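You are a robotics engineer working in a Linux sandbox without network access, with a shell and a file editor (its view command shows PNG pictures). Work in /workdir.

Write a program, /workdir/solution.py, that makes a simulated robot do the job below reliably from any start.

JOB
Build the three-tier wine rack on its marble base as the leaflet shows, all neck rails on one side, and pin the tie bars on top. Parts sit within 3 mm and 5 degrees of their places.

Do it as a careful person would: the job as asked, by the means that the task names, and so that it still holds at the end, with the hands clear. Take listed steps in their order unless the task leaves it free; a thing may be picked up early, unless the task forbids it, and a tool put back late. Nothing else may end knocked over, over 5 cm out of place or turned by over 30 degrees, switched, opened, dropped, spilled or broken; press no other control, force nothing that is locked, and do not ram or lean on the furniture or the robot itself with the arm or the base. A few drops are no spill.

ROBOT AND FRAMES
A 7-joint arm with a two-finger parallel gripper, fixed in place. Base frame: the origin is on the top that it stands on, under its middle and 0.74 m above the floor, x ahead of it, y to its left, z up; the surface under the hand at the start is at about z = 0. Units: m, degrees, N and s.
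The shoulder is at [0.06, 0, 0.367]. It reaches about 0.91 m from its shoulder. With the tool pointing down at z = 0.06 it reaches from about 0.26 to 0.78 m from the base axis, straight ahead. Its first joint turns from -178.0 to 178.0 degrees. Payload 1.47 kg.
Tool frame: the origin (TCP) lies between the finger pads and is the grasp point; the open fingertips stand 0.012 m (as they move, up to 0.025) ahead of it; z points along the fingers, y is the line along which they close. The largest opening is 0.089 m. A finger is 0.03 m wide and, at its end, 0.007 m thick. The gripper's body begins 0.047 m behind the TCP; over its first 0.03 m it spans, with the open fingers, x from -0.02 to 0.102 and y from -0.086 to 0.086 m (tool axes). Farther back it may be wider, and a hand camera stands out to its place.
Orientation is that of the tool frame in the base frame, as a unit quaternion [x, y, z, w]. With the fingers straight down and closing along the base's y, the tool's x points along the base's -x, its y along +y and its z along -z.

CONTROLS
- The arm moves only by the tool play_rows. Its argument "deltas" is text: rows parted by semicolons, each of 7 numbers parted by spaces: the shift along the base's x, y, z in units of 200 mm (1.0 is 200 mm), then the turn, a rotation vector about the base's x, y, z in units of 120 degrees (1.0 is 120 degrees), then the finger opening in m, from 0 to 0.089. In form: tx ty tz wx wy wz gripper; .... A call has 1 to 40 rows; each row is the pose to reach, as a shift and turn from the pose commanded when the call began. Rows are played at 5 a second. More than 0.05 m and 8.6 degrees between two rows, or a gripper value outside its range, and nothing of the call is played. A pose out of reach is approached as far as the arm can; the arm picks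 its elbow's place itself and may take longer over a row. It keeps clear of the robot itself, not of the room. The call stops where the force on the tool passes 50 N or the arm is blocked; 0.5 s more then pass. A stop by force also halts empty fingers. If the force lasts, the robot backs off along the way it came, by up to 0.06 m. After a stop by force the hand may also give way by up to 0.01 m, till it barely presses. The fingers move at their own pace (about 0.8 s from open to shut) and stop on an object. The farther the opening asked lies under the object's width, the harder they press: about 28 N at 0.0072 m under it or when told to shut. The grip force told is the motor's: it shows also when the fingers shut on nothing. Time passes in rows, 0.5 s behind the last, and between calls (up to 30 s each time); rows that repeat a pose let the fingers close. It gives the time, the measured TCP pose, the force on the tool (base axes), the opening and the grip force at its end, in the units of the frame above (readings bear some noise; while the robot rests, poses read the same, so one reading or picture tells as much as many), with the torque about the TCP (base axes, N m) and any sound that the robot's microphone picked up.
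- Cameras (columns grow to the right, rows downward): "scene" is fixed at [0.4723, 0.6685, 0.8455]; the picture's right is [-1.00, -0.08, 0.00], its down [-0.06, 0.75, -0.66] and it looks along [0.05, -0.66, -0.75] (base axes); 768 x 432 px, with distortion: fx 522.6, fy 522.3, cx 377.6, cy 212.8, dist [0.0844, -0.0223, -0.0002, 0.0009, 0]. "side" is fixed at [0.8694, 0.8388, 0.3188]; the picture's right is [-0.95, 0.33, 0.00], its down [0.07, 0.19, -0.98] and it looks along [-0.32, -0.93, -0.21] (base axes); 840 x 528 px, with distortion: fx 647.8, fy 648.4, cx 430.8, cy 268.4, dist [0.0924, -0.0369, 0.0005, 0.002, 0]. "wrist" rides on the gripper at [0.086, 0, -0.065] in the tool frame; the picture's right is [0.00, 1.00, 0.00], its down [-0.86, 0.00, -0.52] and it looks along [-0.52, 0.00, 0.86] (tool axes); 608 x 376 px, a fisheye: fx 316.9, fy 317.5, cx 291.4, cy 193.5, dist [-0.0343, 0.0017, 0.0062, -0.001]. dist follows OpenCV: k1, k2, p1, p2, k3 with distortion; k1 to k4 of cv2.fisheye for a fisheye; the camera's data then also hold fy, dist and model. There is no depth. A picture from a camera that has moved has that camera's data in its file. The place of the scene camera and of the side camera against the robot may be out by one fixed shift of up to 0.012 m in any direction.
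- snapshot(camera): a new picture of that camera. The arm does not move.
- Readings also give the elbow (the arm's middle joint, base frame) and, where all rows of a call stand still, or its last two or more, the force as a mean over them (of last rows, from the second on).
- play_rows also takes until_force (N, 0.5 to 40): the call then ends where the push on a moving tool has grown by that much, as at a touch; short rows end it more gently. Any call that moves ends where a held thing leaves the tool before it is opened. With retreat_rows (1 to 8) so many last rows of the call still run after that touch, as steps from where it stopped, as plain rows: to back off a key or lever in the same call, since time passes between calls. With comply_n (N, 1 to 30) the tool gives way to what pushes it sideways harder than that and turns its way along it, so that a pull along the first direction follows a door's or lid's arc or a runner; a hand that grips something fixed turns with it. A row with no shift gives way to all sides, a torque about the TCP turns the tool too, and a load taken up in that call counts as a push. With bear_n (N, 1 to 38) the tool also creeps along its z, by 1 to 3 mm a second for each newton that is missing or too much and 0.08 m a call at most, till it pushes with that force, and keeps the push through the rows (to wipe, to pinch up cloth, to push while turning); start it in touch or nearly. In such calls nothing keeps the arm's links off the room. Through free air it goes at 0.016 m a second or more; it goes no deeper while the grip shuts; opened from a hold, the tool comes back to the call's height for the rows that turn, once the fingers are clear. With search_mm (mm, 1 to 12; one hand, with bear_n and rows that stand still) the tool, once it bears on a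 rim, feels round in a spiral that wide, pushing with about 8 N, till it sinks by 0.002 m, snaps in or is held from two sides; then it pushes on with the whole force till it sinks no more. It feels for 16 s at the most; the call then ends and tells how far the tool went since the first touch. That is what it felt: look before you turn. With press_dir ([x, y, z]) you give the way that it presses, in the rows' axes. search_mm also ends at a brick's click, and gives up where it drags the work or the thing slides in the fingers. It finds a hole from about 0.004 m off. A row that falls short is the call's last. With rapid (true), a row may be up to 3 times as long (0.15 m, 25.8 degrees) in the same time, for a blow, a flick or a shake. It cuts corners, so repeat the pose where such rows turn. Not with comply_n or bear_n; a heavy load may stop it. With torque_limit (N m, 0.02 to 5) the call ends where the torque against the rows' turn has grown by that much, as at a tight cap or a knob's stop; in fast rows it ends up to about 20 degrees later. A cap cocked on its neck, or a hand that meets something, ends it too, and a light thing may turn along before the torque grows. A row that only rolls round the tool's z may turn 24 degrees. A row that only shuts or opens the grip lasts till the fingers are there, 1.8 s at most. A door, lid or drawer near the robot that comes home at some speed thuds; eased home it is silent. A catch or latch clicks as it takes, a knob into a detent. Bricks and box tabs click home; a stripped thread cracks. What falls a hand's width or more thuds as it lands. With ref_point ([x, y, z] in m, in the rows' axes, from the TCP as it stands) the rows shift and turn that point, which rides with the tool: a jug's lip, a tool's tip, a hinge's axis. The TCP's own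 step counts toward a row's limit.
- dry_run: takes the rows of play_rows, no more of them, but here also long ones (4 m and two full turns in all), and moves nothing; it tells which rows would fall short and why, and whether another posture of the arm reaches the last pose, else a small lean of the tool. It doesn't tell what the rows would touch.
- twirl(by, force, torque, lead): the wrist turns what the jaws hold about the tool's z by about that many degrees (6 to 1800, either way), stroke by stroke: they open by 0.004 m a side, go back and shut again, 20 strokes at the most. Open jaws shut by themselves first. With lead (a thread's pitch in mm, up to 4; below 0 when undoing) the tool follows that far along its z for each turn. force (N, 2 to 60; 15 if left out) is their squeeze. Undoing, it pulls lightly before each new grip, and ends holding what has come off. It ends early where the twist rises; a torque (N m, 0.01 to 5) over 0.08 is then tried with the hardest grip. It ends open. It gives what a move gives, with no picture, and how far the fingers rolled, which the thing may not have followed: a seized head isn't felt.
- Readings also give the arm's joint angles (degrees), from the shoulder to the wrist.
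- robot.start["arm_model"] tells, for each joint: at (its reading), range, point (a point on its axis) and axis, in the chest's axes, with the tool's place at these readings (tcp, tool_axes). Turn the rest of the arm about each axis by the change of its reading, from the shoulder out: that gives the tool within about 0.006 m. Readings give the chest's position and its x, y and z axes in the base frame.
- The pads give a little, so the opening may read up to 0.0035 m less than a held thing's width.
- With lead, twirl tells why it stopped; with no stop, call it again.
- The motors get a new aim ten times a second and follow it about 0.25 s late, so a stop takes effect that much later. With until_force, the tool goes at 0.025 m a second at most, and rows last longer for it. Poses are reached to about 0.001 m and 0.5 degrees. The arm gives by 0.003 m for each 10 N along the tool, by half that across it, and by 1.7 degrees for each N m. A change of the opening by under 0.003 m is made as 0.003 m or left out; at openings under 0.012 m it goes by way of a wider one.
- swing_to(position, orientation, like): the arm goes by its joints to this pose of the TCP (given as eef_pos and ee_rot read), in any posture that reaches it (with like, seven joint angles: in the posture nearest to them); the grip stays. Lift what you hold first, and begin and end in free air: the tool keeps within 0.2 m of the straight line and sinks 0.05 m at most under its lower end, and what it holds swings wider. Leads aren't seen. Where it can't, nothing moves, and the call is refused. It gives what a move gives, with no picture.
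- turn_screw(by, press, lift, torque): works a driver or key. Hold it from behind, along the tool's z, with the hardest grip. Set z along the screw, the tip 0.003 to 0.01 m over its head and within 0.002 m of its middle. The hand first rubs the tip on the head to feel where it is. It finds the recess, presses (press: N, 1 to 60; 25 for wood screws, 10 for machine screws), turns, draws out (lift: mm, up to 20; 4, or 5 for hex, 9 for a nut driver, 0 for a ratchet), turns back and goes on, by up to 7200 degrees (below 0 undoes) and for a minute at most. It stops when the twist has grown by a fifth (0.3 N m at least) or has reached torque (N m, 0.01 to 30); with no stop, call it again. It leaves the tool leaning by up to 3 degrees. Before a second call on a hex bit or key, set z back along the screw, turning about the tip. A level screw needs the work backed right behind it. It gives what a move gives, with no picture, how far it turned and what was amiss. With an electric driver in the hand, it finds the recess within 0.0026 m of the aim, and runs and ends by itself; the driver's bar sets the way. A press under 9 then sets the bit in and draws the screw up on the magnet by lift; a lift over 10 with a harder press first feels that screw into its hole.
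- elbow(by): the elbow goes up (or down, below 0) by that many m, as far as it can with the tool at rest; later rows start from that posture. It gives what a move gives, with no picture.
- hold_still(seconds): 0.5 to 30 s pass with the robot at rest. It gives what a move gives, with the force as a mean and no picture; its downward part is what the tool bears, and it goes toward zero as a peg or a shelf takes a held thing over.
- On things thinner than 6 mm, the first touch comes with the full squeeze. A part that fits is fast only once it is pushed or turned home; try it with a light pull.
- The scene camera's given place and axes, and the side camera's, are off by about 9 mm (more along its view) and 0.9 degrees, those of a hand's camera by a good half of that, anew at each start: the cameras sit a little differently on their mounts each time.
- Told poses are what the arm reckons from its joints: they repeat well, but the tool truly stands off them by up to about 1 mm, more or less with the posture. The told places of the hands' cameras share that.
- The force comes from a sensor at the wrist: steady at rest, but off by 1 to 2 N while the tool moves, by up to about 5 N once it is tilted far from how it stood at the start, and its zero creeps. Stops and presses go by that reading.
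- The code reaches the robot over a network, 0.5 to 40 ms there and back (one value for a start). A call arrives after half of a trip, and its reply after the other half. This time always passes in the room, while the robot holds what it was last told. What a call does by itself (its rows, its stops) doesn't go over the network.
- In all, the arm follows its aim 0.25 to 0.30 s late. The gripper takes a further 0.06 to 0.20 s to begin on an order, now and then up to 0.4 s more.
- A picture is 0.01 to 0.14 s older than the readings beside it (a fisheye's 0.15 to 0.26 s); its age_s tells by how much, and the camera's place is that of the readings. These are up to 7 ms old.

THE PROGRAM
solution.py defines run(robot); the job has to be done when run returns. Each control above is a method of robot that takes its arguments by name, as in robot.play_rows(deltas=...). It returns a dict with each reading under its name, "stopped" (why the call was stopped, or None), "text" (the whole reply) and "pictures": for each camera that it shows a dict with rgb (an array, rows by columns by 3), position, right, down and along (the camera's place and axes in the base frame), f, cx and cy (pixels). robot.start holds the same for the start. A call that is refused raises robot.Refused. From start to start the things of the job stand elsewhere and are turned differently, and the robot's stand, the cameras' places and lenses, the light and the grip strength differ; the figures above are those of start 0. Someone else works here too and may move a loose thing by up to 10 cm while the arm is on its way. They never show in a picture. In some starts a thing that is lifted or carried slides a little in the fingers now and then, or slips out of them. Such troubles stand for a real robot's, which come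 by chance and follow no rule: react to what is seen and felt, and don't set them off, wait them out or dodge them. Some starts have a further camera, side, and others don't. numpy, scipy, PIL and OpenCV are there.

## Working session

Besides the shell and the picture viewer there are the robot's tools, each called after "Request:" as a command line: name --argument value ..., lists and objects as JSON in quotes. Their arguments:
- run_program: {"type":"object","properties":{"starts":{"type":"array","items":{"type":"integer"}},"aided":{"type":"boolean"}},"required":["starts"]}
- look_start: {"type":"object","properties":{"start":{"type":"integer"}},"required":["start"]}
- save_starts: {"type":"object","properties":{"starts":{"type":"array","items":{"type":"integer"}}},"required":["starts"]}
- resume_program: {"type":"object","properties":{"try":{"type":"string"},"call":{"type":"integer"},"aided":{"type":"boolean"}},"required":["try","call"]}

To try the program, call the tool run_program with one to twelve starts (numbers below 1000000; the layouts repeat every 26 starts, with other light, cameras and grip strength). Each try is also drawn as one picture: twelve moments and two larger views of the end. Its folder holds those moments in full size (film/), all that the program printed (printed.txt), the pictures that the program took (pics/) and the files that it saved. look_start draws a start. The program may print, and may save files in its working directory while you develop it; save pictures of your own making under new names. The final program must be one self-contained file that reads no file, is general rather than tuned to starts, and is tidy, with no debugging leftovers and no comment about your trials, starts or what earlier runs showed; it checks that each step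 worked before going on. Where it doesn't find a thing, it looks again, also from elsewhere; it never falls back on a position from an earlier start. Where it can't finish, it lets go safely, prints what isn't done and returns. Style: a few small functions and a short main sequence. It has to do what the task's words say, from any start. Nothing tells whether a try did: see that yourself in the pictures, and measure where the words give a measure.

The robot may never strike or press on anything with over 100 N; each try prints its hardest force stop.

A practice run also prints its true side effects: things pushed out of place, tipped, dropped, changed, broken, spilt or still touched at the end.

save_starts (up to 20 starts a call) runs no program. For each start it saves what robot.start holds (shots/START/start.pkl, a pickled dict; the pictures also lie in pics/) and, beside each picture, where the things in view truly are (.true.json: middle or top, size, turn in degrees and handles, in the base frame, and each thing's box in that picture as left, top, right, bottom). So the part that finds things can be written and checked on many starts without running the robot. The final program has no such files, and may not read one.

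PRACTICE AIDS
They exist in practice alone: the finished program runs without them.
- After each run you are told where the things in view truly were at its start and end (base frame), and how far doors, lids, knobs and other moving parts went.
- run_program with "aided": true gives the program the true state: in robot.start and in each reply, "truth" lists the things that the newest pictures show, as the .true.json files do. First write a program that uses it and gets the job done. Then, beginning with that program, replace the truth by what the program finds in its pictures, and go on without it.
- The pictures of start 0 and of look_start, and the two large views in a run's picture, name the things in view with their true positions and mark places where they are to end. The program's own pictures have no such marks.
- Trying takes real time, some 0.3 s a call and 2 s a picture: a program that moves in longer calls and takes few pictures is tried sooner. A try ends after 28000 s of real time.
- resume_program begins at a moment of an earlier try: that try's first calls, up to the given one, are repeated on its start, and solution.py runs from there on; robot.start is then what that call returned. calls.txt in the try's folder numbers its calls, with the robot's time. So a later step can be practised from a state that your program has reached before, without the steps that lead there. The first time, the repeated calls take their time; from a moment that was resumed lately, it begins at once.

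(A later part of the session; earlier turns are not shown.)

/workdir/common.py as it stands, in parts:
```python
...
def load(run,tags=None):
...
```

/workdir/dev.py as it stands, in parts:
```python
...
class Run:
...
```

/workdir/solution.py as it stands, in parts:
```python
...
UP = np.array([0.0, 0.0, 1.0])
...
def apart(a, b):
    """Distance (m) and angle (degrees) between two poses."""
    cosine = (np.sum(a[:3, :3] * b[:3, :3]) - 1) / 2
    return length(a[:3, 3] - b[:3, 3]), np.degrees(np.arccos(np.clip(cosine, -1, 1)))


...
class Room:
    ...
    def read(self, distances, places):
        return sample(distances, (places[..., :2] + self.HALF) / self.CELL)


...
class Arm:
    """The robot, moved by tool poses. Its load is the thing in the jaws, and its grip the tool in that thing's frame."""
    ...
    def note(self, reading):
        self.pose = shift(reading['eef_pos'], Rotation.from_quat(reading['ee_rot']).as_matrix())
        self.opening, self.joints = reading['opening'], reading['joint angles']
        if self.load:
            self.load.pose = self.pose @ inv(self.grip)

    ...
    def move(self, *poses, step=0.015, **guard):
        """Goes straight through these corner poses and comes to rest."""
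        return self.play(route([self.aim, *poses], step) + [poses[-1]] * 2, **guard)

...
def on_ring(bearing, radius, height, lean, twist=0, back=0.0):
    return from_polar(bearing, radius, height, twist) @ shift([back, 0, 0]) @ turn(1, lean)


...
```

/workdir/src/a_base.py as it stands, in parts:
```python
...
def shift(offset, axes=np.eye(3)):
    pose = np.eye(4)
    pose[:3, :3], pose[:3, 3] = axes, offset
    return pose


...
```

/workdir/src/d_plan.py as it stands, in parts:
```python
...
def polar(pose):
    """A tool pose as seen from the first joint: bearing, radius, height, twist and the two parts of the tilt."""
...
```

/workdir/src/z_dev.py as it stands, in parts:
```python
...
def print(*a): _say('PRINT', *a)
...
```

View /workdir/runs/011_start216/film.png

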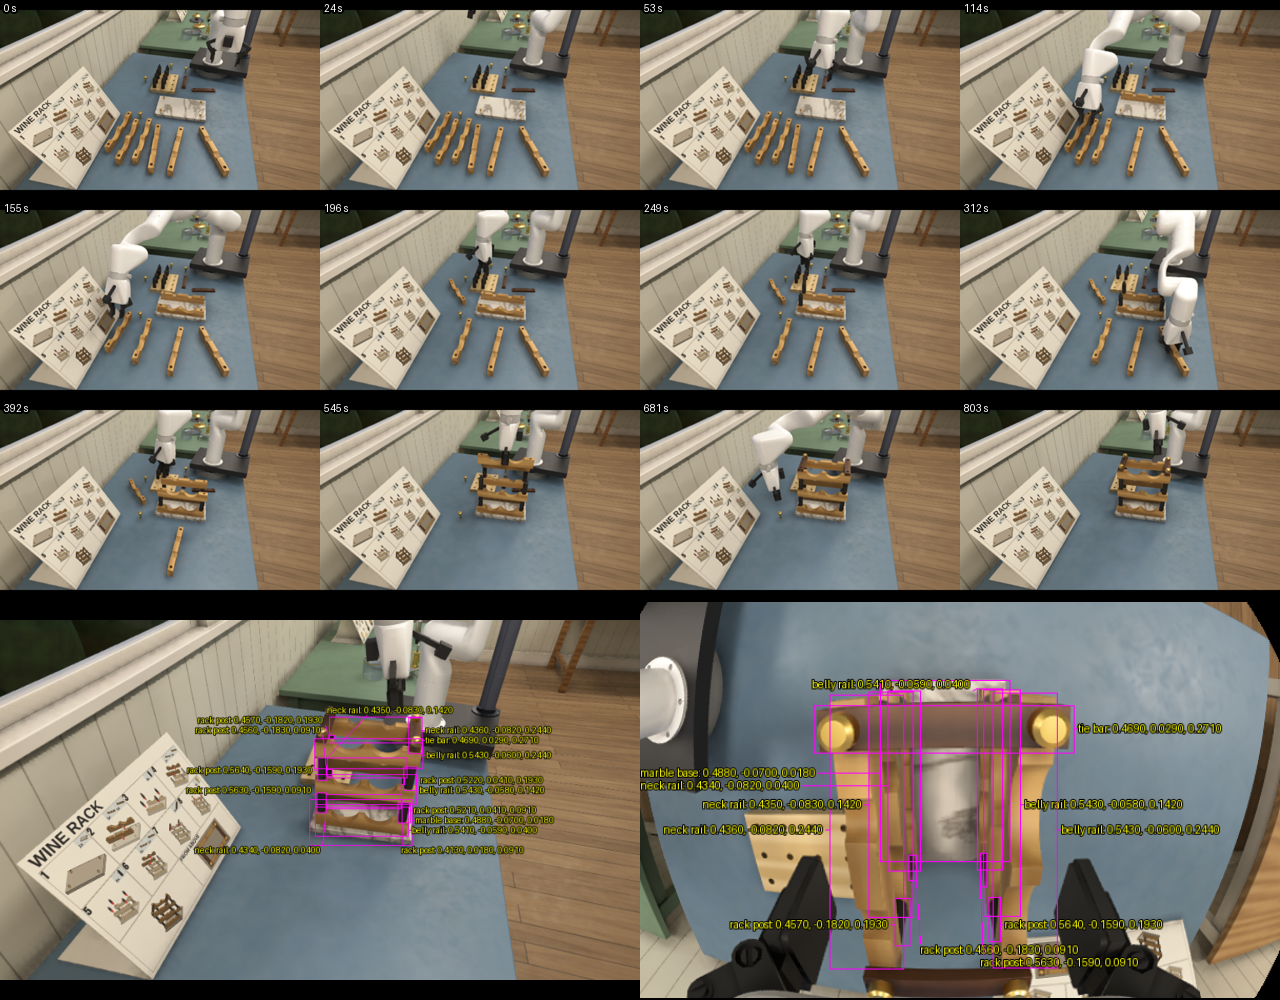

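```bash
cd /workdir; cat > calls.py <<'E'
from dev import *
r=Run(int(sys.argv[1]) if sys.argv[1].isdigit() else sys.argv[1]); a,b=map(int,sys.argv[2:4])
for n in range(a,b+1):
    if n in r.calls:
        _,_,name,kw,d=r.calls[n]; P=shift(d['eef_pos'],Rotation.from_quat(d['ee_rot']).as_matrix()); q=polar(P)
        print(n,name[:5],kw.get('deltas','').count(';')+1,kw.get('until_force',''),'az %d r %.3f z %.3f tw %d tilt %d %d'%(*q[:4],*np.degrees(q[4:])),'J',np.round(d['joint angles']).astype(int).tolist(),'g',d['opening'],(d['stopped'] or '')[:40],[str(d[k])[:int(sys.argv[4]) if len(sys.argv)>4 else 100] for k in d if k.startswith('out of')] or '')
E
python3 calls.py 214 98 107 300; python3 calls.py 219 183 189 300;  python3 calls.py 215 286 294; grep -B6 -m1 "forearm" runs/011_start215/trace.txt | cut -c1-200; ls runs/011_start216/pics | head -5;  ls runs/011_start216/film
```

```text
98 play_ 3  az -62 r 0.356 z 0.171 tw 18 tilt 0 0 J [-98, 26, 46, 121, 153, -44, -171] g 0.0363  
100 play_ 22 6 az -62 r 0.356 z 0.073 tw 18 tilt 0 0 J [-95, 40, 45, 125, 129, -36, -148] g 0.0363  
101 play_ 1 6 az -62 r 0.356 z 0.073 tw 18 tilt 0 0 J [-95, 40, 45, 125, 129, -36, -148] g 0.0363  
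102 play_ 3  az -62 r 0.356 z 0.073 tw 18 tilt 0 0 J [-95, 40, 45, 125, 129, -36, -148] g 0.0216  
104 play_ 9  az -62 r 0.355 z 0.172 tw 18 tilt 0 0 J [-110, 33, 63, 123, 140, -49, -158] g 0.0216  
105 play_ 11  az -45 r 0.574 z 0.155 tw 0 tilt 0 0 J [-55, 80, 56, 28, 125, -84, -166] g 0.0216  ['row 8 (row 8: the arm is stretched; short by 0.021 m and 0.0 degrees)']
106 play_ 4  az -45 r 0.574 z 0.155 tw 0 tilt 0 0 J [-54, 80, 56, 26, 125, -85, -166] g 0.0216  ['row 1 (row 1: the arm is stretched; short by 0.022 m and 0.0 degrees)']
107 play_ 4  az -45 r 0.574 z 0.155 tw 0 tilt 0 0 J [-54, 80, 56, 26, 125, -85, -166] g 0.0216  ['row 1 (row 1: the arm is stretched; short by 0.021 m and 0.0 degrees)']
183 play_ 3  az -21 r 0.481 z 0.110 tw -6 tilt 0 0 J [-42, 52, 35, 87, 145, -52, -147] g 0.0217  
184 play_ 3  az -21 r 0.481 z 0.110 tw -6 tilt 0 0 J [-42, 52, 35, 87, 145, -52, -147] g 0.0334  
185 play_ 5  az -21 r 0.481 z 0.155 tw -6 tilt 0 0 J [-44, 48, 38, 87, 147, -57, -149] g 0.0334  
187 play_ 11  az -21 r 0.571 z 0.188 tw 7 tilt 0 0 J [-28, 77, 50, 24, 132, -87, -176] g 0.0334  ['row 4 (row 4: joint 7 at its end (1 is at the shoulder); short by 0.027 m and 4.0 degrees)']
188 play_ 6  az -21 r 0.572 z 0.187 tw 7 tilt 0 0 J [-29, 77, 53, 26, 129, -87, -175] g 0.0334  ['row 1 (row 1: the arm is stretched; short by 0.038 m and 5.0 degrees)']
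189 play_ 6  az -21 r 0.573 z 0.187 tw 7 tilt 0 0 J [-29, 77, 54, 25, 128, -87, -176] g 0.0334  ['row 1 (row 1: joint 7 at its end (1 is at the shoulder); short by 0.038 m and 5.0 degrees)']
287 play_ 15  az -4 r 0.337 z 0.130 tw -1 tilt 0 0 J [-47, 0, 42, 156, -1, 24, 3] g 0.0336  
288 elbow 1  az -4 r 0.338 z 0.130 tw -1 tilt 0 0 J [-47, 0, 42, 156, -1, 24, 3] g 0.0336  ['row 1']
289 play_ 2  az -4 r 0.338 z 0.130 tw -1 tilt 0 0 J [-47, 0, 42, 156, -1, 24, 3] g 0.0336  
290 play_ 3  az -4 r 0.337 z 0.130 tw -1 tilt 0 0 J [-47, 0, 42, 156, -1, 24, 3] g 0.0388  
292 play_ 22 6 az -5 r 0.345 z 0.055 tw -1 tilt 0 -1 J [-32, 20, 19, 152, -41, 10, 33] g 0.0388 stopped in row 19: the arm was blocked ( 
293 play_ 5  az -4 r 0.336 z 0.130 tw -1 tilt 0 0 J [-53, 0, 48, 156, 0, 24, 2] g 0.0388  
294 elbow 1  az -4 r 0.336 z 0.130 tw -1 tilt 0 0 J [-53, 0, 48, 156, 0, 24, 2] g 0.0388  ['row 1']
 282  510.4    let go; on base (0.3 -54.8 244.4) gave (1.0 -0.2 -2.1)
 286  514.3    seen [0.52]
 286  514.3 INSTALL 14 tie bar
 286  514.3  pick tie bar (415.6 -29.6 7.0) up 1.00 cost 1.09 pitch 0 tip (20.0 -0.0 5.0) open 0.039 aside (0.0 0.0) az -4 r 0.34 z 0.03 tw -1
 291  521.5    fit tie bar  (-0.1 0.7 0.0) [ 0. -0.  0.] m 0.69>0.97
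 292  525.8    play_rows 6 stopped in row 19: the arm was   (403.7 -31.8 54.8) F [-0.4, -0.3, 0.4] T [0.03, -0.07, -0.01] g 0.0388 
 292  525.8 PRINT Setback: stopped in row 19: the arm was blocked (forearm on something outside); the commanded pose is now the measured one.
000_scene.json
000_scene.png
000_side.json
000_side.png
000_wrist.json
00_0s.png
01_24s.png
02_53s.png
03_114s.png
04_155s.png
05_196s.png
06_249s.png
07_312s.png
08_392s.png
09_545s.png
10_681s.png
11_803s.png
```

```bash
cd /workdir; python3 calls.py 214 72 98 | cut -c1-150; python3 calls.py 219 83 102 | cut -c1-150; cat src/arm0.py | head -70; python3 - <<'E'
import pickle
s=pickle.load(open('/workdir/shots/0/start.pkl','rb')); import pprint; pprint.pprint(s['arm_model'],width=200)
E
```

```text
72 play_ 3  az -37 r 0.522 z 0.058 tw -54 tilt -36 -26 J [-21, 58, 11, 102, 92, -52, -27] g 0.0336  
73 play_ 5  az -37 r 0.522 z 0.099 tw -54 tilt -36 -26 J [-22, 52, 12, 105, 96, -53, -31] g 0.0336  
75 play_ 22  az -57 r 0.311 z 0.172 tw 13 tilt 0 0 J [-112, 24, 66, 132, 147, -43, -158] g 0.0336  
76 elbow 1  az -57 r 0.311 z 0.172 tw 13 tilt 0 0 J [-105, 20, 56, 131, 154, -41, -166] g 0.0336  ['row 1']
77 play_ 2  az -57 r 0.311 z 0.172 tw 13 tilt 0 0 J [-105, 20, 57, 131, 154, -41, -166] g 0.0336  
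78 play_ 3  az -57 r 0.311 z 0.172 tw 13 tilt 0 0 J [-105, 20, 57, 131, 154, -41, -166] g 0.0363  
80 play_ 22 6 az -57 r 0.310 z 0.072 tw 13 tilt 0 0 J [-92, 34, 46, 136, 127, -30, -138] g 0.0363  
81 play_ 1 6 az -57 r 0.310 z 0.072 tw 13 tilt 0 0 J [-92, 33, 46, 136, 127, -30, -138] g 0.0363  
82 play_ 3  az -57 r 0.310 z 0.072 tw 13 tilt 0 0 J [-92, 33, 46, 136, 127, -30, -138] g 0.0216  
84 play_ 9  az -57 r 0.311 z 0.173 tw 13 tilt 0 0 J [-116, 27, 72, 133, 142, -45, -153] g 0.0216  
85 play_ 12  az -54 r 0.523 z 0.156 tw -6 tilt 0 0 J [-80, 62, 53, 72, 131, -69, -144] g 0.0216  
86 elbow 1  az -54 r 0.523 z 0.156 tw -6 tilt 0 0 J [-80, 62, 53, 72, 131, -69, -144] g 0.0216  ['row 1']
87 play_ 2  az -54 r 0.523 z 0.156 tw -6 tilt 0 0 J [-80, 62, 53, 72, 131, -69, -144] g 0.0216  
89 play_ 3  az -54 r 0.523 z 0.144 tw -6 tilt 0 0 J [-79, 63, 53, 72, 130, -68, -143] g 0.0216  
90 play_ 20 15 az -54 r 0.524 z 0.111 tw -6 tilt 0 0 J [-78, 66, 51, 72, 128, -66, -142] g 0.0216  
91 play_ 3  az -54 r 0.524 z 0.111 tw -6 tilt 0 0 J [-78, 66, 51, 72, 128, -66, -142] g 0.0216  
92 play_ 3  az -54 r 0.525 z 0.110 tw -6 tilt 0 0 J [-78, 66, 51, 72, 128, -66, -143] g 0.0336  
93 play_ 5  az -54 r 0.524 z 0.155 tw -6 tilt 0 0 J [-79, 63, 54, 71, 130, -70, -144] g 0.0336  
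95 play_ 11  az -62 r 0.356 z 0.172 tw 18 tilt 0 0 J [-114, 37, 69, 124, 134, -52, -153] g 0.0336  
96 elbow 1  az -62 r 0.357 z 0.172 tw 18 tilt 0 0 J [-98, 26, 46, 121, 153, -44, -171] g 0.0336  ['row 1']
97 play_ 2  az -62 r 0.356 z 0.171 tw 18 tilt 0 0 J [-98, 26, 46, 121, 153, -44, -171] g 0.0336  
98 play_ 3  az -62 r 0.356 z 0.171 tw 18 tilt 0 0 J [-98, 26, 46, 121, 153, -44, -171] g 0.0363  
83 play_ 3  az -47 r 0.573 z 0.038 tw -46 tilt -32 -31 J [-35, 64, 12, 95, 84, -50, -32] g 0.022  
84 play_ 3  az -47 r 0.573 z 0.037 tw -46 tilt -32 -31 J [-35, 64, 12, 95, 84, -50, -32] g 0.0334  
85 play_ 5  az -47 r 0.573 z 0.078 tw -46 tilt -32 -31 J [-35, 58, 13, 98, 88, -50, -37] g 0.0334  
86 play_ 22  az -59 r 0.324 z 0.127 tw 45 tilt -10 2 J [-91, 33, 52, 130, 130, -47, -168] g 0.0334  
87 play_ 7  az -60 r 0.223 z 0.129 tw 54 tilt -7 5 J [-116, 36, 79, 151, 122, -50, -161] g 0.0334  
88 elbow 1  az -60 r 0.223 z 0.129 tw 54 tilt -8 5 J [-109, 25, 69, 148, 134, -41, -173] g 0.0334  ['row 1']
89 play_ 2  az -60 r 0.222 z 0.129 tw 54 tilt -8 5 J [-109, 25, 69, 148, 134, -41, -173] g 0.0334  
90 play_ 3  az -60 r 0.222 z 0.129 tw 54 tilt -8 5 J [-109, 25, 69, 148, 134, -41, -173] g 0.0384  
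92 play_ 22 6 az -57 r 0.190 z 0.054 tw 50 tilt -7 6 J [-88, 33, 53, 158, 106, -32, -137] g 0.0384  
93 play_ 8 6 az -56 r 0.185 z 0.030 tw 50 tilt -7 6 J [-80, 36, 46, 160, 94, -30, -124] g 0.0384  
94 play_ 3  az -56 r 0.185 z 0.030 tw 50 tilt -7 6 J [-80, 36, 46, 160, 94, -30, -124] g 0.0239  
96 play_ 12  az -60 r 0.222 z 0.129 tw 54 tilt -7 5 J [-116, 34, 77, 150, 124, -48, -163] g 0.0239  
97 play_ 22  az -102 r 0.504 z 0.074 tw 0 tilt 0 10 J [-120, 76, 48, 58, 132, -75, -156] g 0.0239  
98 play_ 2  az -102 r 0.504 z 0.074 tw 0 tilt 0 10 J [-120, 76, 48, 58, 132, -75, -156] g 0.0239  
99 elbow 1  az -102 r 0.504 z 0.074 tw 0 tilt 0 10 J [-111, 70, 23, 55, 157, -69, -168] g 0.0239  ['row 1']
100 play_ 2  az -102 r 0.504 z 0.074 tw 0 tilt 0 10 J [-111, 70, 23, 55, 157, -69, -168] g 0.0239  
102 play_ 3  az -102 r 0.505 z 0.064 tw 0 tilt 0 10 J [-111, 72, 23, 54, 156, -68, -168] g 0.0239  
import numpy as np, pickle, cv2
from scipy.spatial.transform import Rotation as Rot
UP = np.array([0.0, 0.0, 1.0])
SHOULDER = np.array([0.06, 0.0, 0.367])
CAMERA = np.array([0.086, 0.0, -0.065])
DOWN = np.diag([1.0, -1.0, -1.0])
def turn(axis, deg): return Rot.from_rotvec(np.eye(3)[axis] * np.radians(deg)).as_matrix()
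def wrap(deg): return (deg + 180) % 360 - 180
def heading(v): return np.degrees(np.arctan2(v[1], v[0]))
def along(deg): return turn(2, deg)[:, 0]
def pose(R, p):
    T = np.eye(4); T[:3, :3], T[:3, 3] = R, p
    return T
def hand(yaw, lean=0.0): return turn(2, yaw) @ DOWN @ turn(1, lean)
def polar(T):
    d = T[:3, 3] - SHOULDER; az = heading(d)
    R = turn(2, -az) @ T[:3, :3]
    axis = np.cross(-UP, R[:, 2]); tilt = axis / (np.linalg.norm(axis) + 1e-12) * np.arccos(np.clip(-R[2, 2], -1, 1))
    twist = heading((Rot.from_rotvec(-tilt).as_matrix() @ R)[:, 0])
    return np.array([az, np.hypot(d[0], d[1]), T[2, 3], twist, tilt[0], tilt[1]])
def unpolar(q):
    R = turn(2, q[0]) @ Rot.from_rotvec([q[4], q[5], 0]).as_matrix() @ hand(q[3])
    return pose(R, SHOULDER * [1, 1, 0] + q[1] * along(q[0]) + q[2] * UP)
def gap(A, B): return np.linalg.norm(A[:3, 3] - B[:3, 3]), np.degrees(Rot.from_matrix(A[:3, :3].T @ B[:3, :3]).magnitude())
def arc(A, B, step=0.045):
    a, b = polar(A), polar(B); n = 1
    while True:
        P = [unpolar(a + (b - a) * k / n) for k in range(n + 1)]
        g = np.max([gap(x, y) for x, y in zip(P, P[1:])], 0)
        f = max(g[0] / step, g[1] / 8.2)
        if f <= 1: return P[1:]
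        n = max(n + 1, int(n * f))
LOG = []
class Arm:
    def __init__(s, robot):
        s.robot, s.opening = robot, 0.089; s.take(robot.start); s.sync()
    def take(s, r):
        s.r = r; s.real = pose(Rot.from_quat(r['ee_rot']).as_matrix(), r['eef_pos']); return r
    def sync(s): s.aim = s.real.copy()
    def play(s, poses, **kw):
        while poses:
            rows = []
            for T in poses[:40]:
                w = np.degrees(Rot.from_matrix(T[:3, :3] @ s.aim[:3, :3].T).as_rotvec())
                rows.append(np.r_[(T[:3, 3] - s.aim[:3, 3]) / 0.2, w / 120, s.opening])
                if np.linalg.norm(w) > 160: break
            s.take(s.robot.play_rows(deltas=';'.join(' '.join('%.5f' % x for x in r) for r in rows), **kw))
            s.aim, poses = poses[len(rows) - 1], poses[len(rows):]
            LOG.append(('move', dict(s.r, aim=s.aim)))
            short = [v for k, v in s.r.items() if k.startswith('out of reach')]
            if s.r['stopped'] or short:
                print('stopped', (s.r['stopped'] or '')[:80], short, s.r['eef_pos'], s.r['joint angles']); s.sync(); return False
        return True
    def tidy(s):
        s.take(s.robot.elbow(by=0.3)); LOG.append(('elbow', dict(s.r, aim=s.aim)))
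    def view(s, cam, yaw, lean, tag):
        R = hand(yaw, lean); T = pose(R, cam - R @ CAMERA)
        s.play(arc(s.aim, T) + [T] * 3)
        if abs(s.r['joint angles'][2]) > 20: s.tidy(); s.play([T] * 3)
        LOG.append((tag, dict(s.robot.snapshot(camera='wrist'))))
    def look(s, target, yaw, lean, dist, tag):
        s.view(target - hand(yaw, lean) @ [-0.52, 0, 0.854] * dist, yaw, lean, tag)
{'at': [85.28, 59.99, -109.89, 128.41, 54.78, 85.46, 132.85],
 'axis': [[0.0, 0.0, 1.0], [-0.9966, 0.0824, 0.0], [0.0713, 0.863, 0.5002], [0.3777, 0.4407, -0.8143], [0.679, -0.7297, -0.08], [0.7321, 0.6812, 0.0001], [-0.0006, 0.0007, -1.0]],
 'point': [[0.06, 0.0, 0.0], [0.06, 0.0, 0.0], [0.0809, 0.2529, 0.1466], [0.1294, 0.2399, 0.1621], [0.4107, 0.0305, 0.1792], [0.4107, 0.0305, 0.1792], [0.4624, -0.0251, 0.0821]],
 'range': [[-175.0, 175.0], [-116.0, 118.0], [-175.0, 175.0], [-3.0, 181.0], [-175.0, 175.0], [-95.0, 178.0], [-175.0, 175.0]],
 'slides': [False, False, False, False, False, False, False],
 'tcp': [0.4623, -0.025, -0.0677],
 'tool_axes': [[-1.0, -0.0015, 0.0006], [-0.0015, 1.0, 0.0007], [-0.0006, 0.0007, -1.0]]}
```

```bash
cd /workdir; grep -l swing_to runs/*/solution.py; for d in runs/00[3-6]*; do grep -c swing $d/calls.txt | tr '\n' ' '; done; echo; grep -n -B3 -A8 "swing_to" runs/005_start0/solution.py | head -50; head -c 1500 runs/005_start0/printed.txt; echo; head -c 1200 runs/004_start0/printed.txt
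```

```text
runs/003_start0/solution.py
runs/004_start0/solution.py
runs/005_start0/solution.py
runs/006_start0/solution.py
runs/006_start10/solution.py
runs/006_start11/solution.py
runs/006_start2/solution.py
runs/006_start4/solution.py
runs/006_start5/solution.py
runs/006_start8/solution.py
runs/006_start9/solution.py
runs/007_start0/solution.py
runs/007_start26/solution.py
runs/007_start52/solution.py
runs/007_start78/solution.py
runs/008_start101/solution.py
runs/008_start102/solution.py
runs/008_start103/solution.py
runs/008_start104/solution.py
runs/008_start105/solution.py
runs/008_start106/solution.py
1 1 1 1 1 1 1 1 1 1 1 
40-        s.move(cam-R@np.array([0.086,0,-0.065]),R,hold=hold)
41-        s.snap()
42-    def swing(s,p,R,like):
43:        s.keep(s.robot.swing_to(position=list(p),orientation=Rot.from_matrix(R).as_quat().tolist(),like=like),'swing'); s.sync()
44-def save(): pickle.dump(LOG,open('log.pkl','wb'))
45-def U(d): a=np.radians(d);return np.array([np.cos(a),np.sin(a),0])
46-Z=np.array([0,0,1.])
47-def run(robot):
48-    x=X(robot)
49-    def fine(p,R,n=2):
50-        for i in range(n):
51-            e=np.array(p)-x.r['eef_pos']; w=(Rot.from_matrix(R)*Rot.from_quat(x.r['ee_rot']).inv())
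swing 3.6 [0.4502, 0.0004, 0.2999] [1.0, 0.002, -0.001, 0.001] F [-0.1, 0.1, 0.1] T [-0.02, -0.01, 0.0] g 0.0888 0.1 None {}
== pick [0.4418 0.2669 0.036 ]
move 4.5 [0.4496, 0.0003, 0.2203] [1.0, 0.001, -0.003, 0.0] F [0.0, 0.3, 0.1] T [-0.06, 0.0, 0.0] g 0.0888 0.0 None {}
   err [-0.6 -0.1  0.3] [ 0.11  0.23 -0.11]
move 6.5 [0.4413, 0.2676, 0.2201] [0.979, 0.204, -0.002, -0.001] F [-0.2, 0.1, -0.1] T [0.01, -0.03, 0.0] g 0.04 0.0 None {}
   err [-0.5  0.7  0.1] [ 0.07  0.25 -0.16]
move 8.3 [0.4417, 0.2662, 0.0966] [0.979, 0.204, -0.001, -0.002] F [-0.1, 0.1, 0.1] T [-0.02, -0.01, 0.0] g 0.04 0.1 None {'mean force': [0.13, 0.29, -0.26]}
   err [-0.1 -0.7  0.6] [ 0.2   0.16 -0.16]
move 9.4 [0.442, 0.2674, 0.0951] [0.979, 0.204, 0.002, 0.003] F [-0.2, 0.2, 0.0] T [-0.05, -0.02, 0.0] g 0.04 0.0 None {'mean force': [-0.05, 0.1, 0.1]}
   err [ 0.1 -0.2 -0.3] [-0.09 -0.14 -0.32]
   fine [ 0.2  0.5 -0.9] [-0.29 -0.29 -0.16]
move 10.6 [0.4414, 0.2666, 0.0964] [0.978, 0.206, 0.0, -0.002] F [-0.1, 0.2, 0.1] T [-0.03, -0.01, 0.01] g 0.04 0.0 None {'mean force': [-0.06, 0.17, 0.11]}
   err [-0.3 -0.5  0.1] [ 0.14 -0.09 -0.23]
   fine [-0.4 -0.3  0.4] [0.22 0.05 0.09]
move 12.3 [0.4415, 0.2666, 0.036] [0.978, 0.206, -0.001, -0.001] F [-0.1, 0.4, 0.1] T [-0.06, -0.01, -0.01] g 0.04 0.1 None {}
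   err [-0.2 -0.5 -0.3] [-0.    0.   -0.23]
move 13.8 [0.4415, 0.2666, 0.036] [0.978, 0.207, 0.0, -0.002] F [0.1, 0.4, 0.6] T [-0.15, 0.16, 0.01] g 0.0221 27.4 None {'mean force': [-0.07, 0.42, 0.28
swing 3.6 [0.4502, 0.0004, 0.2999] [1.0, 0.002, -0.001, 0.001] F [-0.1, 0.1, 0.1] T [-0.02, -0.01, 0.0] g 0.0888 0.1 None {}
move 5.5 [0.6299, 0.1697, 0.2318] [1.0, -0.001, 0.0, 0.0] F [-0.1, 0.2, 0.7] T [-0.05, -0.03, 0.0] g 0.0888 0.0 None {}
   err [-0.1 -0.3  0.3] [ 0.    0.   -0.11]
still 6.5 [0.6296, 0.1697, 0.2314] [1.0, -0.001, 0.001, 0.0] F [0.0, 0.3, 0.3] T [-0.04, 0.0, 0.0] g 0.0888 0.2 None {'mean force': [0.01, 0.19, 0.19]}
still 7.6 [0.6296, 0.1697, 0.2314] [1.0, -0.001, 0.001, 0.0] F [0.1, 0.2, 0.3] T [-0.04, 0.01, 0.0] g 0.0888 0.1 None {'mean force': [0.01, 0.19, 0.2]}
still 8.6 [0.6296, 0.1697, 0.2314] [1.0, -0.001, 0.001, 0.0] F [0.1, 0.1, 0.2] T [-0.02, 0.01, 0.0] g 0.0888 0.0 None {'mean force': [0.01, 0.18, 0.17]}
move 12.8 [0.5247, 0.1089, 0.2311] [-0.499, 0.866, 0.0, 0.001] F [0.2, 0.3, 0.0] T [-0.05, 0.03, 0.0] g 0.0888 0.1 None {'mean force': [0.12, 0.31, -0.01]}
   err [-0.3  -0.48 -0.4 ] [ 0.06 -0.1  -0.1 ]
move 14.9 [0.5722, 0.101, 0.2311] [0.764, -0.645, -0.001, -0.001] F [-0.1, 0.2, 0.1] T [-0.03, -0.02, 0.0] g 0.0888 0.0 None {'mean force': [0.03, 0.2, 0.06]}
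   err [ 0.04 -0.06 -0.4 ] [ 0.16  0.01 -0.34]
move 17.3 [0.6135, 0.1244, 0.2317] [0.939, -0
```

```bash
cd /workdir; grep -n -B6 -A8 "swing_to" runs/006_start0/solution.py | cut -c1-200| head -40; python3 - <<'E'
import pickle,glob,numpy as np
for d in sorted(glob.glob('/workdir/runs/00[678]*')):
    try: L=pickle.load(open(d+'/log.pkl','rb'))
    except Exception as e: print(d[-12:],'nolog', [l[:230] for l in open(d+'/calls.txt') if 'swing' in l][:1], open(d+'/printed.txt').read()[-200:].replace('\n','|') if 'swing' in open(d+'/printed.txt').read() else ''); continue
    J=[np.round(r['joint angles']).astype(int).tolist() for t,r in L if 'joint angles' in r][:2]
    print(d[-12:],J,[l[:150].strip() for l in open(d+'/calls.txt') if 'swing' in l][:1])
E
```

```text
37-    def look(s,target,yaw,dist,lean=0.0,hold=3):
38-        R=orient(yaw,lean)
39-        cam=np.array(target)-R@np.array([-0.52,0,0.855])*dist
40-        s.move(cam-R@np.array([0.086,0,-0.065]),R,hold=hold)
41-        s.snap()
42-    def swing(s,p,R,like):
43:        s.keep(s.robot.swing_to(position=list(p),orientation=Rot.from_matrix(R).as_quat().tolist(),like=like),'swing'); s.sync()
44-def save(): pickle.dump(LOG,open('log.pkl','wb'))
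45-Z=np.array([0,0,1.])
46-import builtins
47-def run(robot):
48-    x=X(robot)
49-    global print
50-    say=builtins.print
51-    print=lambda *a:None
s/006_start0 [[-40, -16, -1, 138, 0, 58, 6], [-35, -4, 6, 148, 0, 36, 19]] ['1 3.5 s swing_to']
/006_start10 [[-72, -15, 15, 136, 5, 58, 25], [-67, 2, 22, 140, -2, 38, 42]] ['1 2.8 s swing_to']
/006_start11 [[-71, 0, -4, 122, 0, 58, 27], [-65, 14, -1, 125, 0, 41, 38]] ['1 4.3 s swing_to']
s/006_start2 [[-75, -14, 0, 136, 0, 58, 17], [-69, 0, 6, 144, -1, 37, 30]] ['1 3.1 s swing_to']
s/006_start4 [[-35, -11, 7, 133, 1, 58, 19], [-29, 3, 12, 139, -1, 38, 32]] ['1 3.8 s swing_to']
s/006_start5 [[-70, -3, -3, 125, 0, 58, 21], [-64, 9, 0, 131, 0, 39, 31]] ['1 2.4 s swing_to']
s/006_start8 [[-72, -22, 21, 142, 9, 59, 22], [-68, -3, 32, 147, 3, 36, 40]] ['1 3.0 s swing_to']
s/006_start9 [[-27, -17, -1, 139, 0, 58, 11], [-21, -4, 6, 148, 1, 36, 23]] ['1 4.0 s swing_to']
s/007_start0 nolog ['1 3.6 s swing_to\n'] 
/007_start26 nolog ['1 3.2 s swing_to\n'] 
/007_start52 nolog ['1 3.8 s swing_to\n'] 
/007_start78 nolog ['1 3.3 s swing_to\n'] Traceback (most recent call last):
  File "<stdin>", line 3, in <module>
FileNotFoundError: [Errno 2] No such file or directory: '/workdir/runs/008_start101/log.pkl'

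During handling of the above exception, another exception occurred:

Traceback (most recent call last):
  File "<stdin>", line 4, in <module>
FileNotFoundError: [Errno 2] No such file or directory: '/workdir/runs/008_start101/calls.txt'
```

```bash
cd /workdir; python3 - <<'E'
from dev import *
import os
J=np.array([pickle.load(open(f'shots/{s}/start.pkl','rb'))['joint angles'] for s in sorted(os.listdir('shots'),key=int) if os.path.exists(f'shots/{s}/start.pkl')])
print(np.round(J[:,[2,4,5,6]]).astype(int).tolist())
for s in (209,210,212,213,215,216,217,218):
    r=Run(s); last=-9
    for n,(_,_,name,kw,d) in r.calls.items():
        j=d['joint angles']; P=shift(d['eef_pos'],Rotation.from_quat(d['ee_rot']).as_matrix()); q=polar(P)
        if (abs(j[4])>50 or j[5]<5) and n>last+5:
            last=n; print(s,n,'r %.2f z %.2f tw %d tilt %d %d'%(*q[1:4],*np.degrees(q[4:])),np.round(j).astype(int).tolist())
E
```

```text
[[-110, 55, 86, 133], [0, 0, 66, 116], [69, 48, 82, 132], [6, 0, 61, -112], [-66, -35, 73, -136], [-5, 1, 50, 101], [5, 2, 50, 129], [-76, -43, 64, -149], [72, 50, 78, 133], [-70, -32, 62, -151], [-1, 0, 54, 127], [-76, -46, 68, -150], [-5, 1, 53, 106], [-5, 1, 57, 134], [4, 1, 54, 77], [-5, 1, 52, 153], [4, 2, 60, 122], [21, 5, 63, 148], [-69, -32, 62, -151], [7, 1, 61, 138], [-41, -16, 66, -139], [3, 0, 56, 104], [26, -5, 50, -151], [6, 0, 63, -104], [0, 0, 61, 125], [-91, 52, 73, 133]]
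209 26 r 0.50 z 0.36 tw 0 tilt 0 -45 [-58, -16, 2, 150, 3, 1, -3]
209 80 r 0.37 z 0.09 tw 0 tilt 0 -19 [5, 16, -6, 162, -5, -19, 5]
209 86 r 0.38 z 0.08 tw 0 tilt 0 -20 [3, 19, -5, 161, -7, -21, 5]
210 21 r 0.50 z 0.36 tw 0 tilt 0 -44 [-58, -16, 1, 150, 2, 1, -2]
210 112 r 0.23 z 0.05 tw 0 tilt 0 0 [-42, 9, 5, 175, 11, -4, -7]
212 20 r 0.50 z 0.36 tw 0 tilt 0 -44 [-15, -16, -1, 150, -4, 1, 4]
212 58 r 0.81 z 0.04 tw -18 tilt -14 -42 [46, 82, -24, 56, -13, 4, 48]
212 85 r 0.44 z 0.11 tw -79 tilt -43 -8 [62, 28, -21, 130, -53, 45, 144]
212 91 r 0.44 z 0.06 tw -79 tilt -44 -8 [61, 36, -21, 127, -54, 41, 148]
212 122 r 0.82 z 0.04 tw 16 tilt 12 -43 [3, 85, 26, 52, -9, 5, -29]
212 128 r 0.57 z 0.09 tw 45 tilt 32 -31 [-28, 42, 29, 115, 83, 19, -139]
212 134 r 0.57 z 0.04 tw 45 tilt 32 -31 [-28, 49, 29, 111, 86, 18, -146]
212 144 r 0.44 z 0.18 tw 7 tilt 3 -28 [-26, 6, -10, 146, 88, -1, -84]
213 19 r 0.50 z 0.36 tw 0 tilt 0 -45 [-77, -16, 0, 150, 2, 1, -1]
213 42 r 0.79 z 0.04 tw 20 tilt 15 -42 [-40, 76, 25, 65, 27, 2, -64]
213 48 r 0.52 z 0.11 tw 41 tilt 29 -33 [-74, 28, 22, 128, 99, 25, -147]
213 55 r 0.51 z 0.10 tw 41 tilt 30 -34 [-72, 30, 21, 128, 101, 26, -150]
213 69 r 0.45 z 0.11 tw 31 tilt 15 -25 [-59, 22, 28, 136, 103, 6, -135]
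213 75 r 0.45 z 0.11 tw 31 tilt 15 -25 [-36, 19, 4, 137, 102, 14, -130]
213 81 r 0.45 z 0.10 tw 31 tilt 16 -25 [-35, 20, 2, 137, 104, 15, -132]
213 91 r 0.47 z 0.08 tw 0 tilt 0 -29 [4, 29, -15, 126, 149, 4, -138]
213 97 r 0.47 z 0.08 tw 0 tilt 0 -30 [8, 30, -20, 128, 149, 7, -136]
213 103 r 0.81 z 0.04 tw 34 tilt 25 -37 [-37, 87, -15, 38, 75, 36, -86]
213 353 r 0.23 z 0.03 tw -77 tilt 0 0 [-14, 19, -5, 172, -8, -11, 84]
213 371 r 0.23 z 0.03 tw -78 tilt 0 0 [-19, 18, 4, 172, 7, -11, 73]
215 24 r 0.50 z 0.36 tw 0 tilt 0 -45 [-50, -16, 8, 150, 13, 1, -10]
215 69 r 0.41 z 0.06 tw 36 tilt 5 -8 [-52, 25, 16, 146, -1, 2, -41]
215 78 r 0.19 z 0.03 tw -16 tilt 2 9 [-48, 14, 9, 173, -8, 3, 18]
215 310 r 0.34 z 0.03 tw -1 tilt 0 0 [-31, 26, 15, 149, -52, 8, 41]
215 329 r 0.33 z 0.03 tw 0 tilt 0 0 [4, 23, 3, 154, -24, 3, 18]
216 26 r 0.50 z 0.36 tw 0 tilt 0 -44 [-40, -16, 6, 150, 6, 1, -4]
216 54 r 0.38 z 0.10 tw -65 tilt -18 -7 [2, 12, -11, 148, -52, 21, 118]
216 60 r 0.38 z 0.06 tw -65 tilt -18 -8 [4, 22, -14, 144, -65, 15, 133]
216 312 r 0.21 z 0.05 tw 51 tilt 0 0 [-31, 12, 12, 168, 84, -2, -116]
216 331 r 0.21 z 0.05 tw -65 tilt 0 0 [-9, 9, 14, 176, 23, -6, 50]
216 389 r 0.27 z 0.06 tw -4 tilt 0 0 [-64, 13, -12, 164, 41, 4, -26]
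217 31 r 0.50 z 0.36 tw 0 tilt 0 -45 [-20, -16, 20, 148, 28, 2, -21]
217 37 r 0.50 z 0.36 tw 0 tilt 0 -44 [20, -17, 30, 147, 42, 4, -33]
217 82 r 0.52 z 0.11 tw -17 tilt -13 -38 [-25, 67, 63, 128, 50, -70, -61]
217 88 r 0.51 z 0.06 tw -27 tilt -20 -39 [25, 49, 9, 132, 47, -51, -6]
217 122 r 0.52 z 0.08 tw 52 tilt 35 -27 [-21, 41, 42, 125, 73, 16, -142]
217 128 r 0.52 z 0.04 tw 52 tilt 35 -26 [-6, 44, 26, 120, 84, 24, -150]
217 135 r 0.16 z 0.03 tw -51 tilt 15 12 [-2, 15, 4, 170, 59, 17, -9]
217 370 r 0.33 z 0.03 tw 0 tilt 0 0 [-49, 24, -4, 153, 31, 4, -24]
217 387 r 0.30 z 0.06 tw 2 tilt 0 0 [19, 14, 5, 162, -15, 4, 8]
217 436 r 0.28 z 0.06 tw -52 tilt 0 0 [-2, 12, 4, 165, -21, 2, 68]
218 18 r 0.50 z 0.36 tw 0 tilt 0 -44 [-47, -16, 3, 149, 4, 2, -3]
218 42 r 0.42 z 0.10 tw -44 tilt -14 -13 [34, 24, -47, 150, 7, 3, 52]
218 48 r 0.42 z 0.06 tw -44 tilt -14 -14 [-3, 26, -22, 140, -75, 5, 120]
218 338 r 0.23 z 0.03 tw 28 tilt 0 0 [-18, 19, -2, 172, -3, -11, -26]
218 409 r 0.25 z 0.06 tw 1 tilt 0 0 [-41, 10, 0, 171, 18, -1, -14]
```

```bash
cd /workdir; cat > exp_tail.py <<'E'

def run(robot):
    arm = Arm(robot)
    def J(): return np.round(arm.joints).astype(int).tolist()
    def swing(pose, like):
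        try:
            r = robot.swing_to(position=pose[:3, 3].tolist(), orientation=Rotation.from_matrix(pose[:3, :3]).as_quat().tolist(), like=like)
            arm.note(r); arm.aim = pose
            print('swing', like, '->', J(), np.round(apart(arm.pose, pose), 3), r['stopped'], r['clock'])
        except robot.Refused as e:
            print('refused', like, str(e)[:200])
    print(J())
    for b, ring, j5 in ((-57, (0.46, 0.42, 45), 0), (-57, (0.46, 0.42, 45), -170), (-20, (0.42, 0.42, 30), 0), (-20, (0.5, 0.42, 55), 170), (-90, (0.40, 0.42, 10), 0), (-90, (0.46, 0.42, 45), 0), (-90, (0.46, 0.42, 45), 170), (10, (0.46, 0.45, 45), 0)):
        pose = on_ring(b, *ring, twist=0)
        try:
            arm.move(shift((ring[1] - arm.aim[2, 3]) * UP) @ arm.aim, pose, step=0.04)
        except Setback as e:
            print(e)
        print('at', J())
        swing(pose, [b, -25, 0, 150, j5, 10 if j5 == 0 else -20, -j5])
E
cat src/[a-y]_*.py exp_tail.py > solution.py
```

```text
(no output)
```

Request:
resume_program --try "011_start214" --call 77

```text
start 214: the program ran to its end; ended at 204 s after 18 calls; force stops 0; side effects: none; picture: runs/012_start214/film.png
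truly, at the start (base frame, m): marble base middle [0.421, -0.326, 0.018], turned -91.0 degrees; neck rail middle [0.763, -0.098, 0.02], turned 163.0 degrees; belly rail middle [0.665, 0.101, 0.02], turned 3.0 degrees; rack post middle [0.226, -0.262, 0.053], turned -179.0 degrees; rack post middle [0.174, -0.263, 0.053], turned -179.0 degrees; rack post middle [0.122, -0.263, 0.053], turned -179.0 degrees; rack post middle [0.07, -0.264, 0.053], turned -179.0 degrees; neck rail middle [0.469, -0.045, 0.02], turned -103.0 degrees; belly rail middle [0.711, -0.282, 0.02], turned -174.0 degrees; rack post middle [0.227, -0.314, 0.053], turned -179.0 degrees; rack post middle [0.175, -0.315, 0.053], turned -179.0 degrees; rack post middle [0.123, -0.315, 0.053], turned -179.0 degrees; rack post middle [0.071, -0.316, 0.053], turned -179.0 degrees; neck rail middle [0.7, -0.2, 0.02], turned 179.0 degrees; belly rail middle [0.761, -0.342, 0.02], turned -168.0 degrees; tie bar middle [0.158, -0.092, 0.007], turned -88.0 degrees
truly, at the end (base frame, m): marble base middle [0.421, -0.326, 0.018], turned -91.0 degrees; neck rail middle [0.763, -0.098, 0.02], turned 163.0 degrees; belly rail middle [0.665, 0.101, 0.02], turned 3.0 degrees; rack post middle [0.226, -0.262, 0.053], turned -179.0 degrees; rack post middle [0.174, -0.263, 0.053], turned -179.0 degrees; rack post middle [0.122, -0.263, 0.053], turned -179.0 degrees; rack post middle [0.07, -0.264, 0.053], turned -179.0 degrees; neck rail middle [0.469, -0.045, 0.02], turned -103.0 degrees; belly rail middle [0.711, -0.282, 0.02], turned -174.0 degrees; rack post middle [0.227, -0.314, 0.053], turned -179.0 degrees; rack post middle [0.175, -0.315, 0.053], turned -179.0 degrees; rack post middle [0.123,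 -0.315, 0.053], turned -179.0 degrees; rack post middle [0.071, -0.316, 0.053], turned -179.0 degrees; neck rail middle [0.366, -0.325, 0.04], turned 88.0 degrees; belly rail middle [0.476, -0.327, 0.04], turned 88.0 degrees; tie bar middle [0.158, -0.092, 0.007], turned -88.0 degrees
[-105, 20, 57, 131, 154, -41, -166]
at [-158, 30, 128, 125, 118, -45, -122]
swing [-57, -25, 0, 150, 0, 10, 0] -> [-57, -30, 0, 151, -1, 15, 1] [0.001 0.212] None 160.6
at [-57, -30, 0, 150, -1, 15, 1]
swing [-57, -25, 0, 150, -170, -20, 170] -> [-94, -15, 27, 119, -156, -31, 157] [0.    0.156] None 165.9
at [-99, -22, 58, 112, -145, -54, 147]
swing [-20, -25, 0, 150, 0, 10, 0] -> [-20, -34, 0, 144, -1, 40, 0] [0.001 0.251] None 172.8
at [-20, -21, -1, 151, -1, -5, 1]
swing [-20, -25, 0, 150, 170, -20, -170] -> [12, -14, -18, 128, 125, -18, -122] [0.    0.346] None 177.8
at [25, -29, -86, 96, 146, -78, -149]
swing [-90, -25, 0, 150, 0, 10, 0] -> [-88, -24, -2, 128, -1, 66, 1] [0.001 0.131] None 185.9
at [-88, -30, -3, 150, -4, 15, 2]
swing [-90, -25, 0, 150, 0, 10, 0] -> [-88, -30, -3, 150, -4, 15, 2] [0.    0.284] None 188.8
at [-88, -30, -3, 150, -4, 15, 2]
swing [-90, -25, 0, 150, 170, -20, -170] -> [-73, -13, -13, 118, 169, -30, -170] [0.    0.284] None 193.8
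at [62, -18, -37, 115, 148, -38, -149]
swing [10, -25, 0, 150, 0, 10, 0] -> [9, -32, 1, 147, 0, 20, 0] [0.001 0.278] None 203.7
```

```bash
cd /workdir; awk '$1>=36 && $1<=90' runs/011_start212/trace.txt | cut -c1-170;  awk '$1>=133 && $1<=175' runs/011_start212/trace.txt | cut -c1-170; python3 calls.py 212 143 147 200;  awk '$1>=92 && $1<=101' runs/011_start217/trace.txt | cut -c1-170; python3 calls.py 217 96 100
```

```text
  36   54.5  mount (2.6 2.5 -6.2) [ 0.03  0.25 -0.38] base (510.2 198.4 10.0) m 0.98
  36   54.5  stock 12 views; missing {} fallen [] 11s
  36   54.5  mount (2.8 2.5 -6.0) [ 0.03  0.22 -0.42] base (510.1 198.4 10.0) m 0.98
  36   54.5 INSTALL 0 neck rail
  36   54.5  pick neck rail (707.5 411.5 20.0) up 1.00 cost 0.75 pitch 30 tip (8.5 -0.0 15.3) open 0.037 aside (0.0 0.0) az 32 r 0.76 z 0.04 tw -17
  39   75.2    fit neck rail  (-0.3 0.6 -0.2) [ 0.  0. -0.] m 0.79>0.98
  40   79.5    play_rows 6 stopped in row 18: the force o   (703.7 410.3 64.8) F [0.4, -1.3, -0.4] T [0.16, 0.03, 0.11] g 0.0372 
  42   82.6 PRINT Setback: the neck rail could not be gripped.
  51  100.1  stock 3 views; missing {} fallen [] 0s
  51  100.1 INSTALL 0 neck rail
  51  100.1  pick neck rail (746.2 450.7 20.0) up 1.00 cost 1.24 pitch 45 tip (6.4 -0.0 23.6) open 0.037 aside (0.0 0.0) az 33 r 0.81 z 0.04 tw -18
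  57  113.0    fit neck rail  (-0.2 0.7 -0.2) [ 0.  0. -0.] m 0.71>0.97
  61  120.3    fit neck rail HELD (0.5 -0.0 0.8) [ 0.   0.1 -0. ] m 0.82>0.90
  62  122.7    play_rows  stopped in row 9: the held thi   (734.9 446.1 141.0) F [0.0, -1.4, -0.3] T [0.14, -0.02, 0.14] g 0.0 
  62  122.7 PRINT Setback: the neck rail slipped out of the fingers.
  74  144.7  stock 3 views; missing {} fallen [] 0s
  74  144.7 INSTALL 0 neck rail
  74  144.7  pick neck rail (743.9 451.8 20.0) up 1.00 cost 1.24 pitch 45 tip (6.4 -0.0 23.6) open 0.037 aside (0.0 0.0) az 33 r 0.81 z 0.04 tw -21
  78  155.1    fit neck rail  (-0.3 0.5 -0.3) [-0. -0.  0.] m 0.87>0.97
  82  162.5    fit neck rail HELD (0.5 -0.0 0.5) [ 0.  -0.2 -0. ] m 0.51>0.48
  83  164.9  place
  87  172.2    fit neck rail HELD (-0.1 0.0 0.6) [-0.  -0.1  0. ] m 0.81>0.81
  87  172.2    fit marble base  (-0.2 0.5 -0.2) [ 0. -0. -0.] m 0.93>0.97
  89  178.1    play_rows 15    (458.2 176.3 61.0) F [-2.1, -2.0, 4.1] T [0.12, -0.07, 0.14] g 0.022 
  89  178.1    let go; on base (-0.5 54.8 39.7) gave (1.5 -0.2 -0.9)
 135  262.1  PARK belly rail (870.6 148.3 20.0)
 135  262.1  pick belly rail (870.6 148.3 20.0) up 1.00 cost 1.88 pitch 30 tip (-65.5 -0.0 12.9) open 0.037 aside (0.0 0.0) az 7 r 0.76 z 0.03 tw 34
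 138  270.1    fit belly rail  (-0.3 -0.2 -0.2) [-0. -0.  0.] m 0.98>0.98
 142  277.4    fit belly rail HELD (-1.8 0.0 0.6) [ 0.  0. -0.] m 0.10>0.09
 143  279.9  place
 145  288.4    play_rows   ['out of reach, approached as far as the arm can']  (233.2 -306.5 146.0) F [-1.6, -1.5, -1.0] T [0.21, -0.11, 0.1] g 0.022 [-45.9, 1.4, -13.2, 
 145  288.4 PRINT Setback: out of reach, approached as far as the arm can.
 145  288.4 INSTALL 2 post
 145  288.4  place
 150  304.7    fit belly rail HELD (-1.0 -0.0 0.5) [-0. -0.  0.] m 0.54>0.60
 150  304.7    fit marble base  (0.1 0.9 0.1) [ 0.1  0.  -0.1] m 0.64>0.89
 152  310.5    play_rows 15    (569.7 17.7 83.1) F [-0.2, -0.5, 9.5] T [0.06, 0.11, 0.05] g 0.022 
 154  312.3    fit belly rail HELD (2.7 0.0 -3.2) [ 0.  -0.5 -0. ] m 0.16>0.35
 154  312.3    fit marble base  (-0.2 0.2 -0.1) [ 0.  0. -0.] m 0.46>0.41
 156  318.1    play_rows 15    (569.3 18.6 83.2) F [-2.1, -0.2, 11.4] T [0.1, 0.21, 0.14] g 0.022 
 158  319.9    fit belly rail HELD (2.8 -0.0 -3.1) [-0.  -0.5  0. ] m 0.18>0.34
 158  319.9    fit marble base  (0.1 -0.1 0.0) [-0.  0.  0.] m 0.53>0.58
 160  325.7    play_rows 15    (572.4 18.8 83.1) F [-0.4, -0.2, 9.6] T [0.09, 0.1, 0.0] g 0.022 
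 162  327.4    fit belly rail HELD (2.2 -0.0 -2.7) [ 0.  -0.5 -0. ] m 0.20>0.26
 162  327.4    fit marble base  (0.1 0.1 0.1) [-0.  0.  0.] m 0.65>0.62
 164  333.4    play_rows 15 stopped in row 20: the force o   (567.2 18.9 83.4) F [0.0, -0.2, 1.6] T [-0.09, -0.04, 0.03] g 0.022 
 166  334.9    fit belly rail HELD (2.7 -0.0 -3.2) [ 0.  -0.5 -0. ] m 0.17>0.30
 166  334.9    fit marble base  (-0.2 -0.3 -0.1) [ 0. -0. -0.] m 0.78>0.83
 168  340.8    play_rows 15    (569.6 21.2 83.3) F [-1.6, -0.1, 12.3] T [0.06, 0.16, 0.01] g 0.022 
 170  342.5    fit belly rail HELD (2.4 0.0 -3.0) [ 0.  -0.5 -0. ] m 0.18>0.33
 170  342.5    fit marble base  (0.1 0.1 0.0) [-0.  0.  0.] m 0.62>0.63
 172  348.3    play_rows 15    (569.1 16.1 83.0) F [-2.0, -0.5, 12.0] T [0.03, 0.14, 0.01] g 0.022 
 172  348.3    let go; on base (-105.4 55.4 68.5) gave (1.6 0.9 -5.4)
143 play_ 9  az 7 r 0.758 z 0.134 tw 34 tilt 16 -24 J [6, 58, -2, 70, 36, 33, -64] g 0.022  
144 play_ 22  az -46 r 0.442 z 0.179 tw 7 tilt 3 -28 J [-26, 6, -10, 146, 88, -1, -84] g 0.022  
145 play_ 12  az -60 r 0.352 z 0.146 tw 0 tilt 0 -29 J [-46, 1, -13, 150, 174, 1, -174] g 0.022  ['row 8 (row 8: joint 5, 7 at its end (1 is at the shoulder); short by 0.034 m and 1.0 degrees)']
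146 play_ 22  az -24 r 0.479 z 0.174 tw 71 tilt 15 -3 J [19, 23, -51, 125, 47, 49, -110] g 0.022  
147 play_ 18  az 2 r 0.508 z 0.124 tw 122 tilt 25 16 J [14, 42, -26, 97, 40, 74, -155] g 0.022  
  92  155.7    seen [0.9]
  92  155.7  PARK belly rail (815.8 301.0 20.0)
  92  155.7  pick belly rail (815.8 301.0 20.0) up 1.00 cost 1.24 pitch 45 tip (6.4 -0.0 20.3) open 0.037 aside (0.0 0.0) az 21 r 0.80 z 0.04 tw 32
  97  166.5    fit belly rail  (-0.8 1.6 -0.8) [-0.  0.  0.] m 0.02>0.97
  98  171.4    play_rows 6 stopped in row 22: the force o   (811.5 290.0 48.7) F [-0.1, 0.4, 0.5] T [-0.01, 0.04, 0.04] g 0.0368 
 100  174.7 PRINT Setback: the belly rail could not be gripped.
96 play_ 3  az 21 r 0.804 z 0.138 tw 31 tilt 23 -38 J [7, 66, 20, 63, 33, 20, -72] g 0.0368  
98 play_ 22 6 az 21 r 0.806 z 0.049 tw 32 tilt 23 -38 J [8, 80, 22, 52, 35, 18, -79] g 0.0368 stopped in row 22: the force on the tool 
99 play_ 3  az 21 r 0.805 z 0.049 tw 32 tilt 23 -38 J [8, 80, 22, 52, 35, 18, -79] g 0.0368  
100 play_ 8  az 21 r 0.804 z 0.138 tw 32 tilt 24 -37 J [7, 66, 19, 63, 34, 22, -73] g 0.0368  
```

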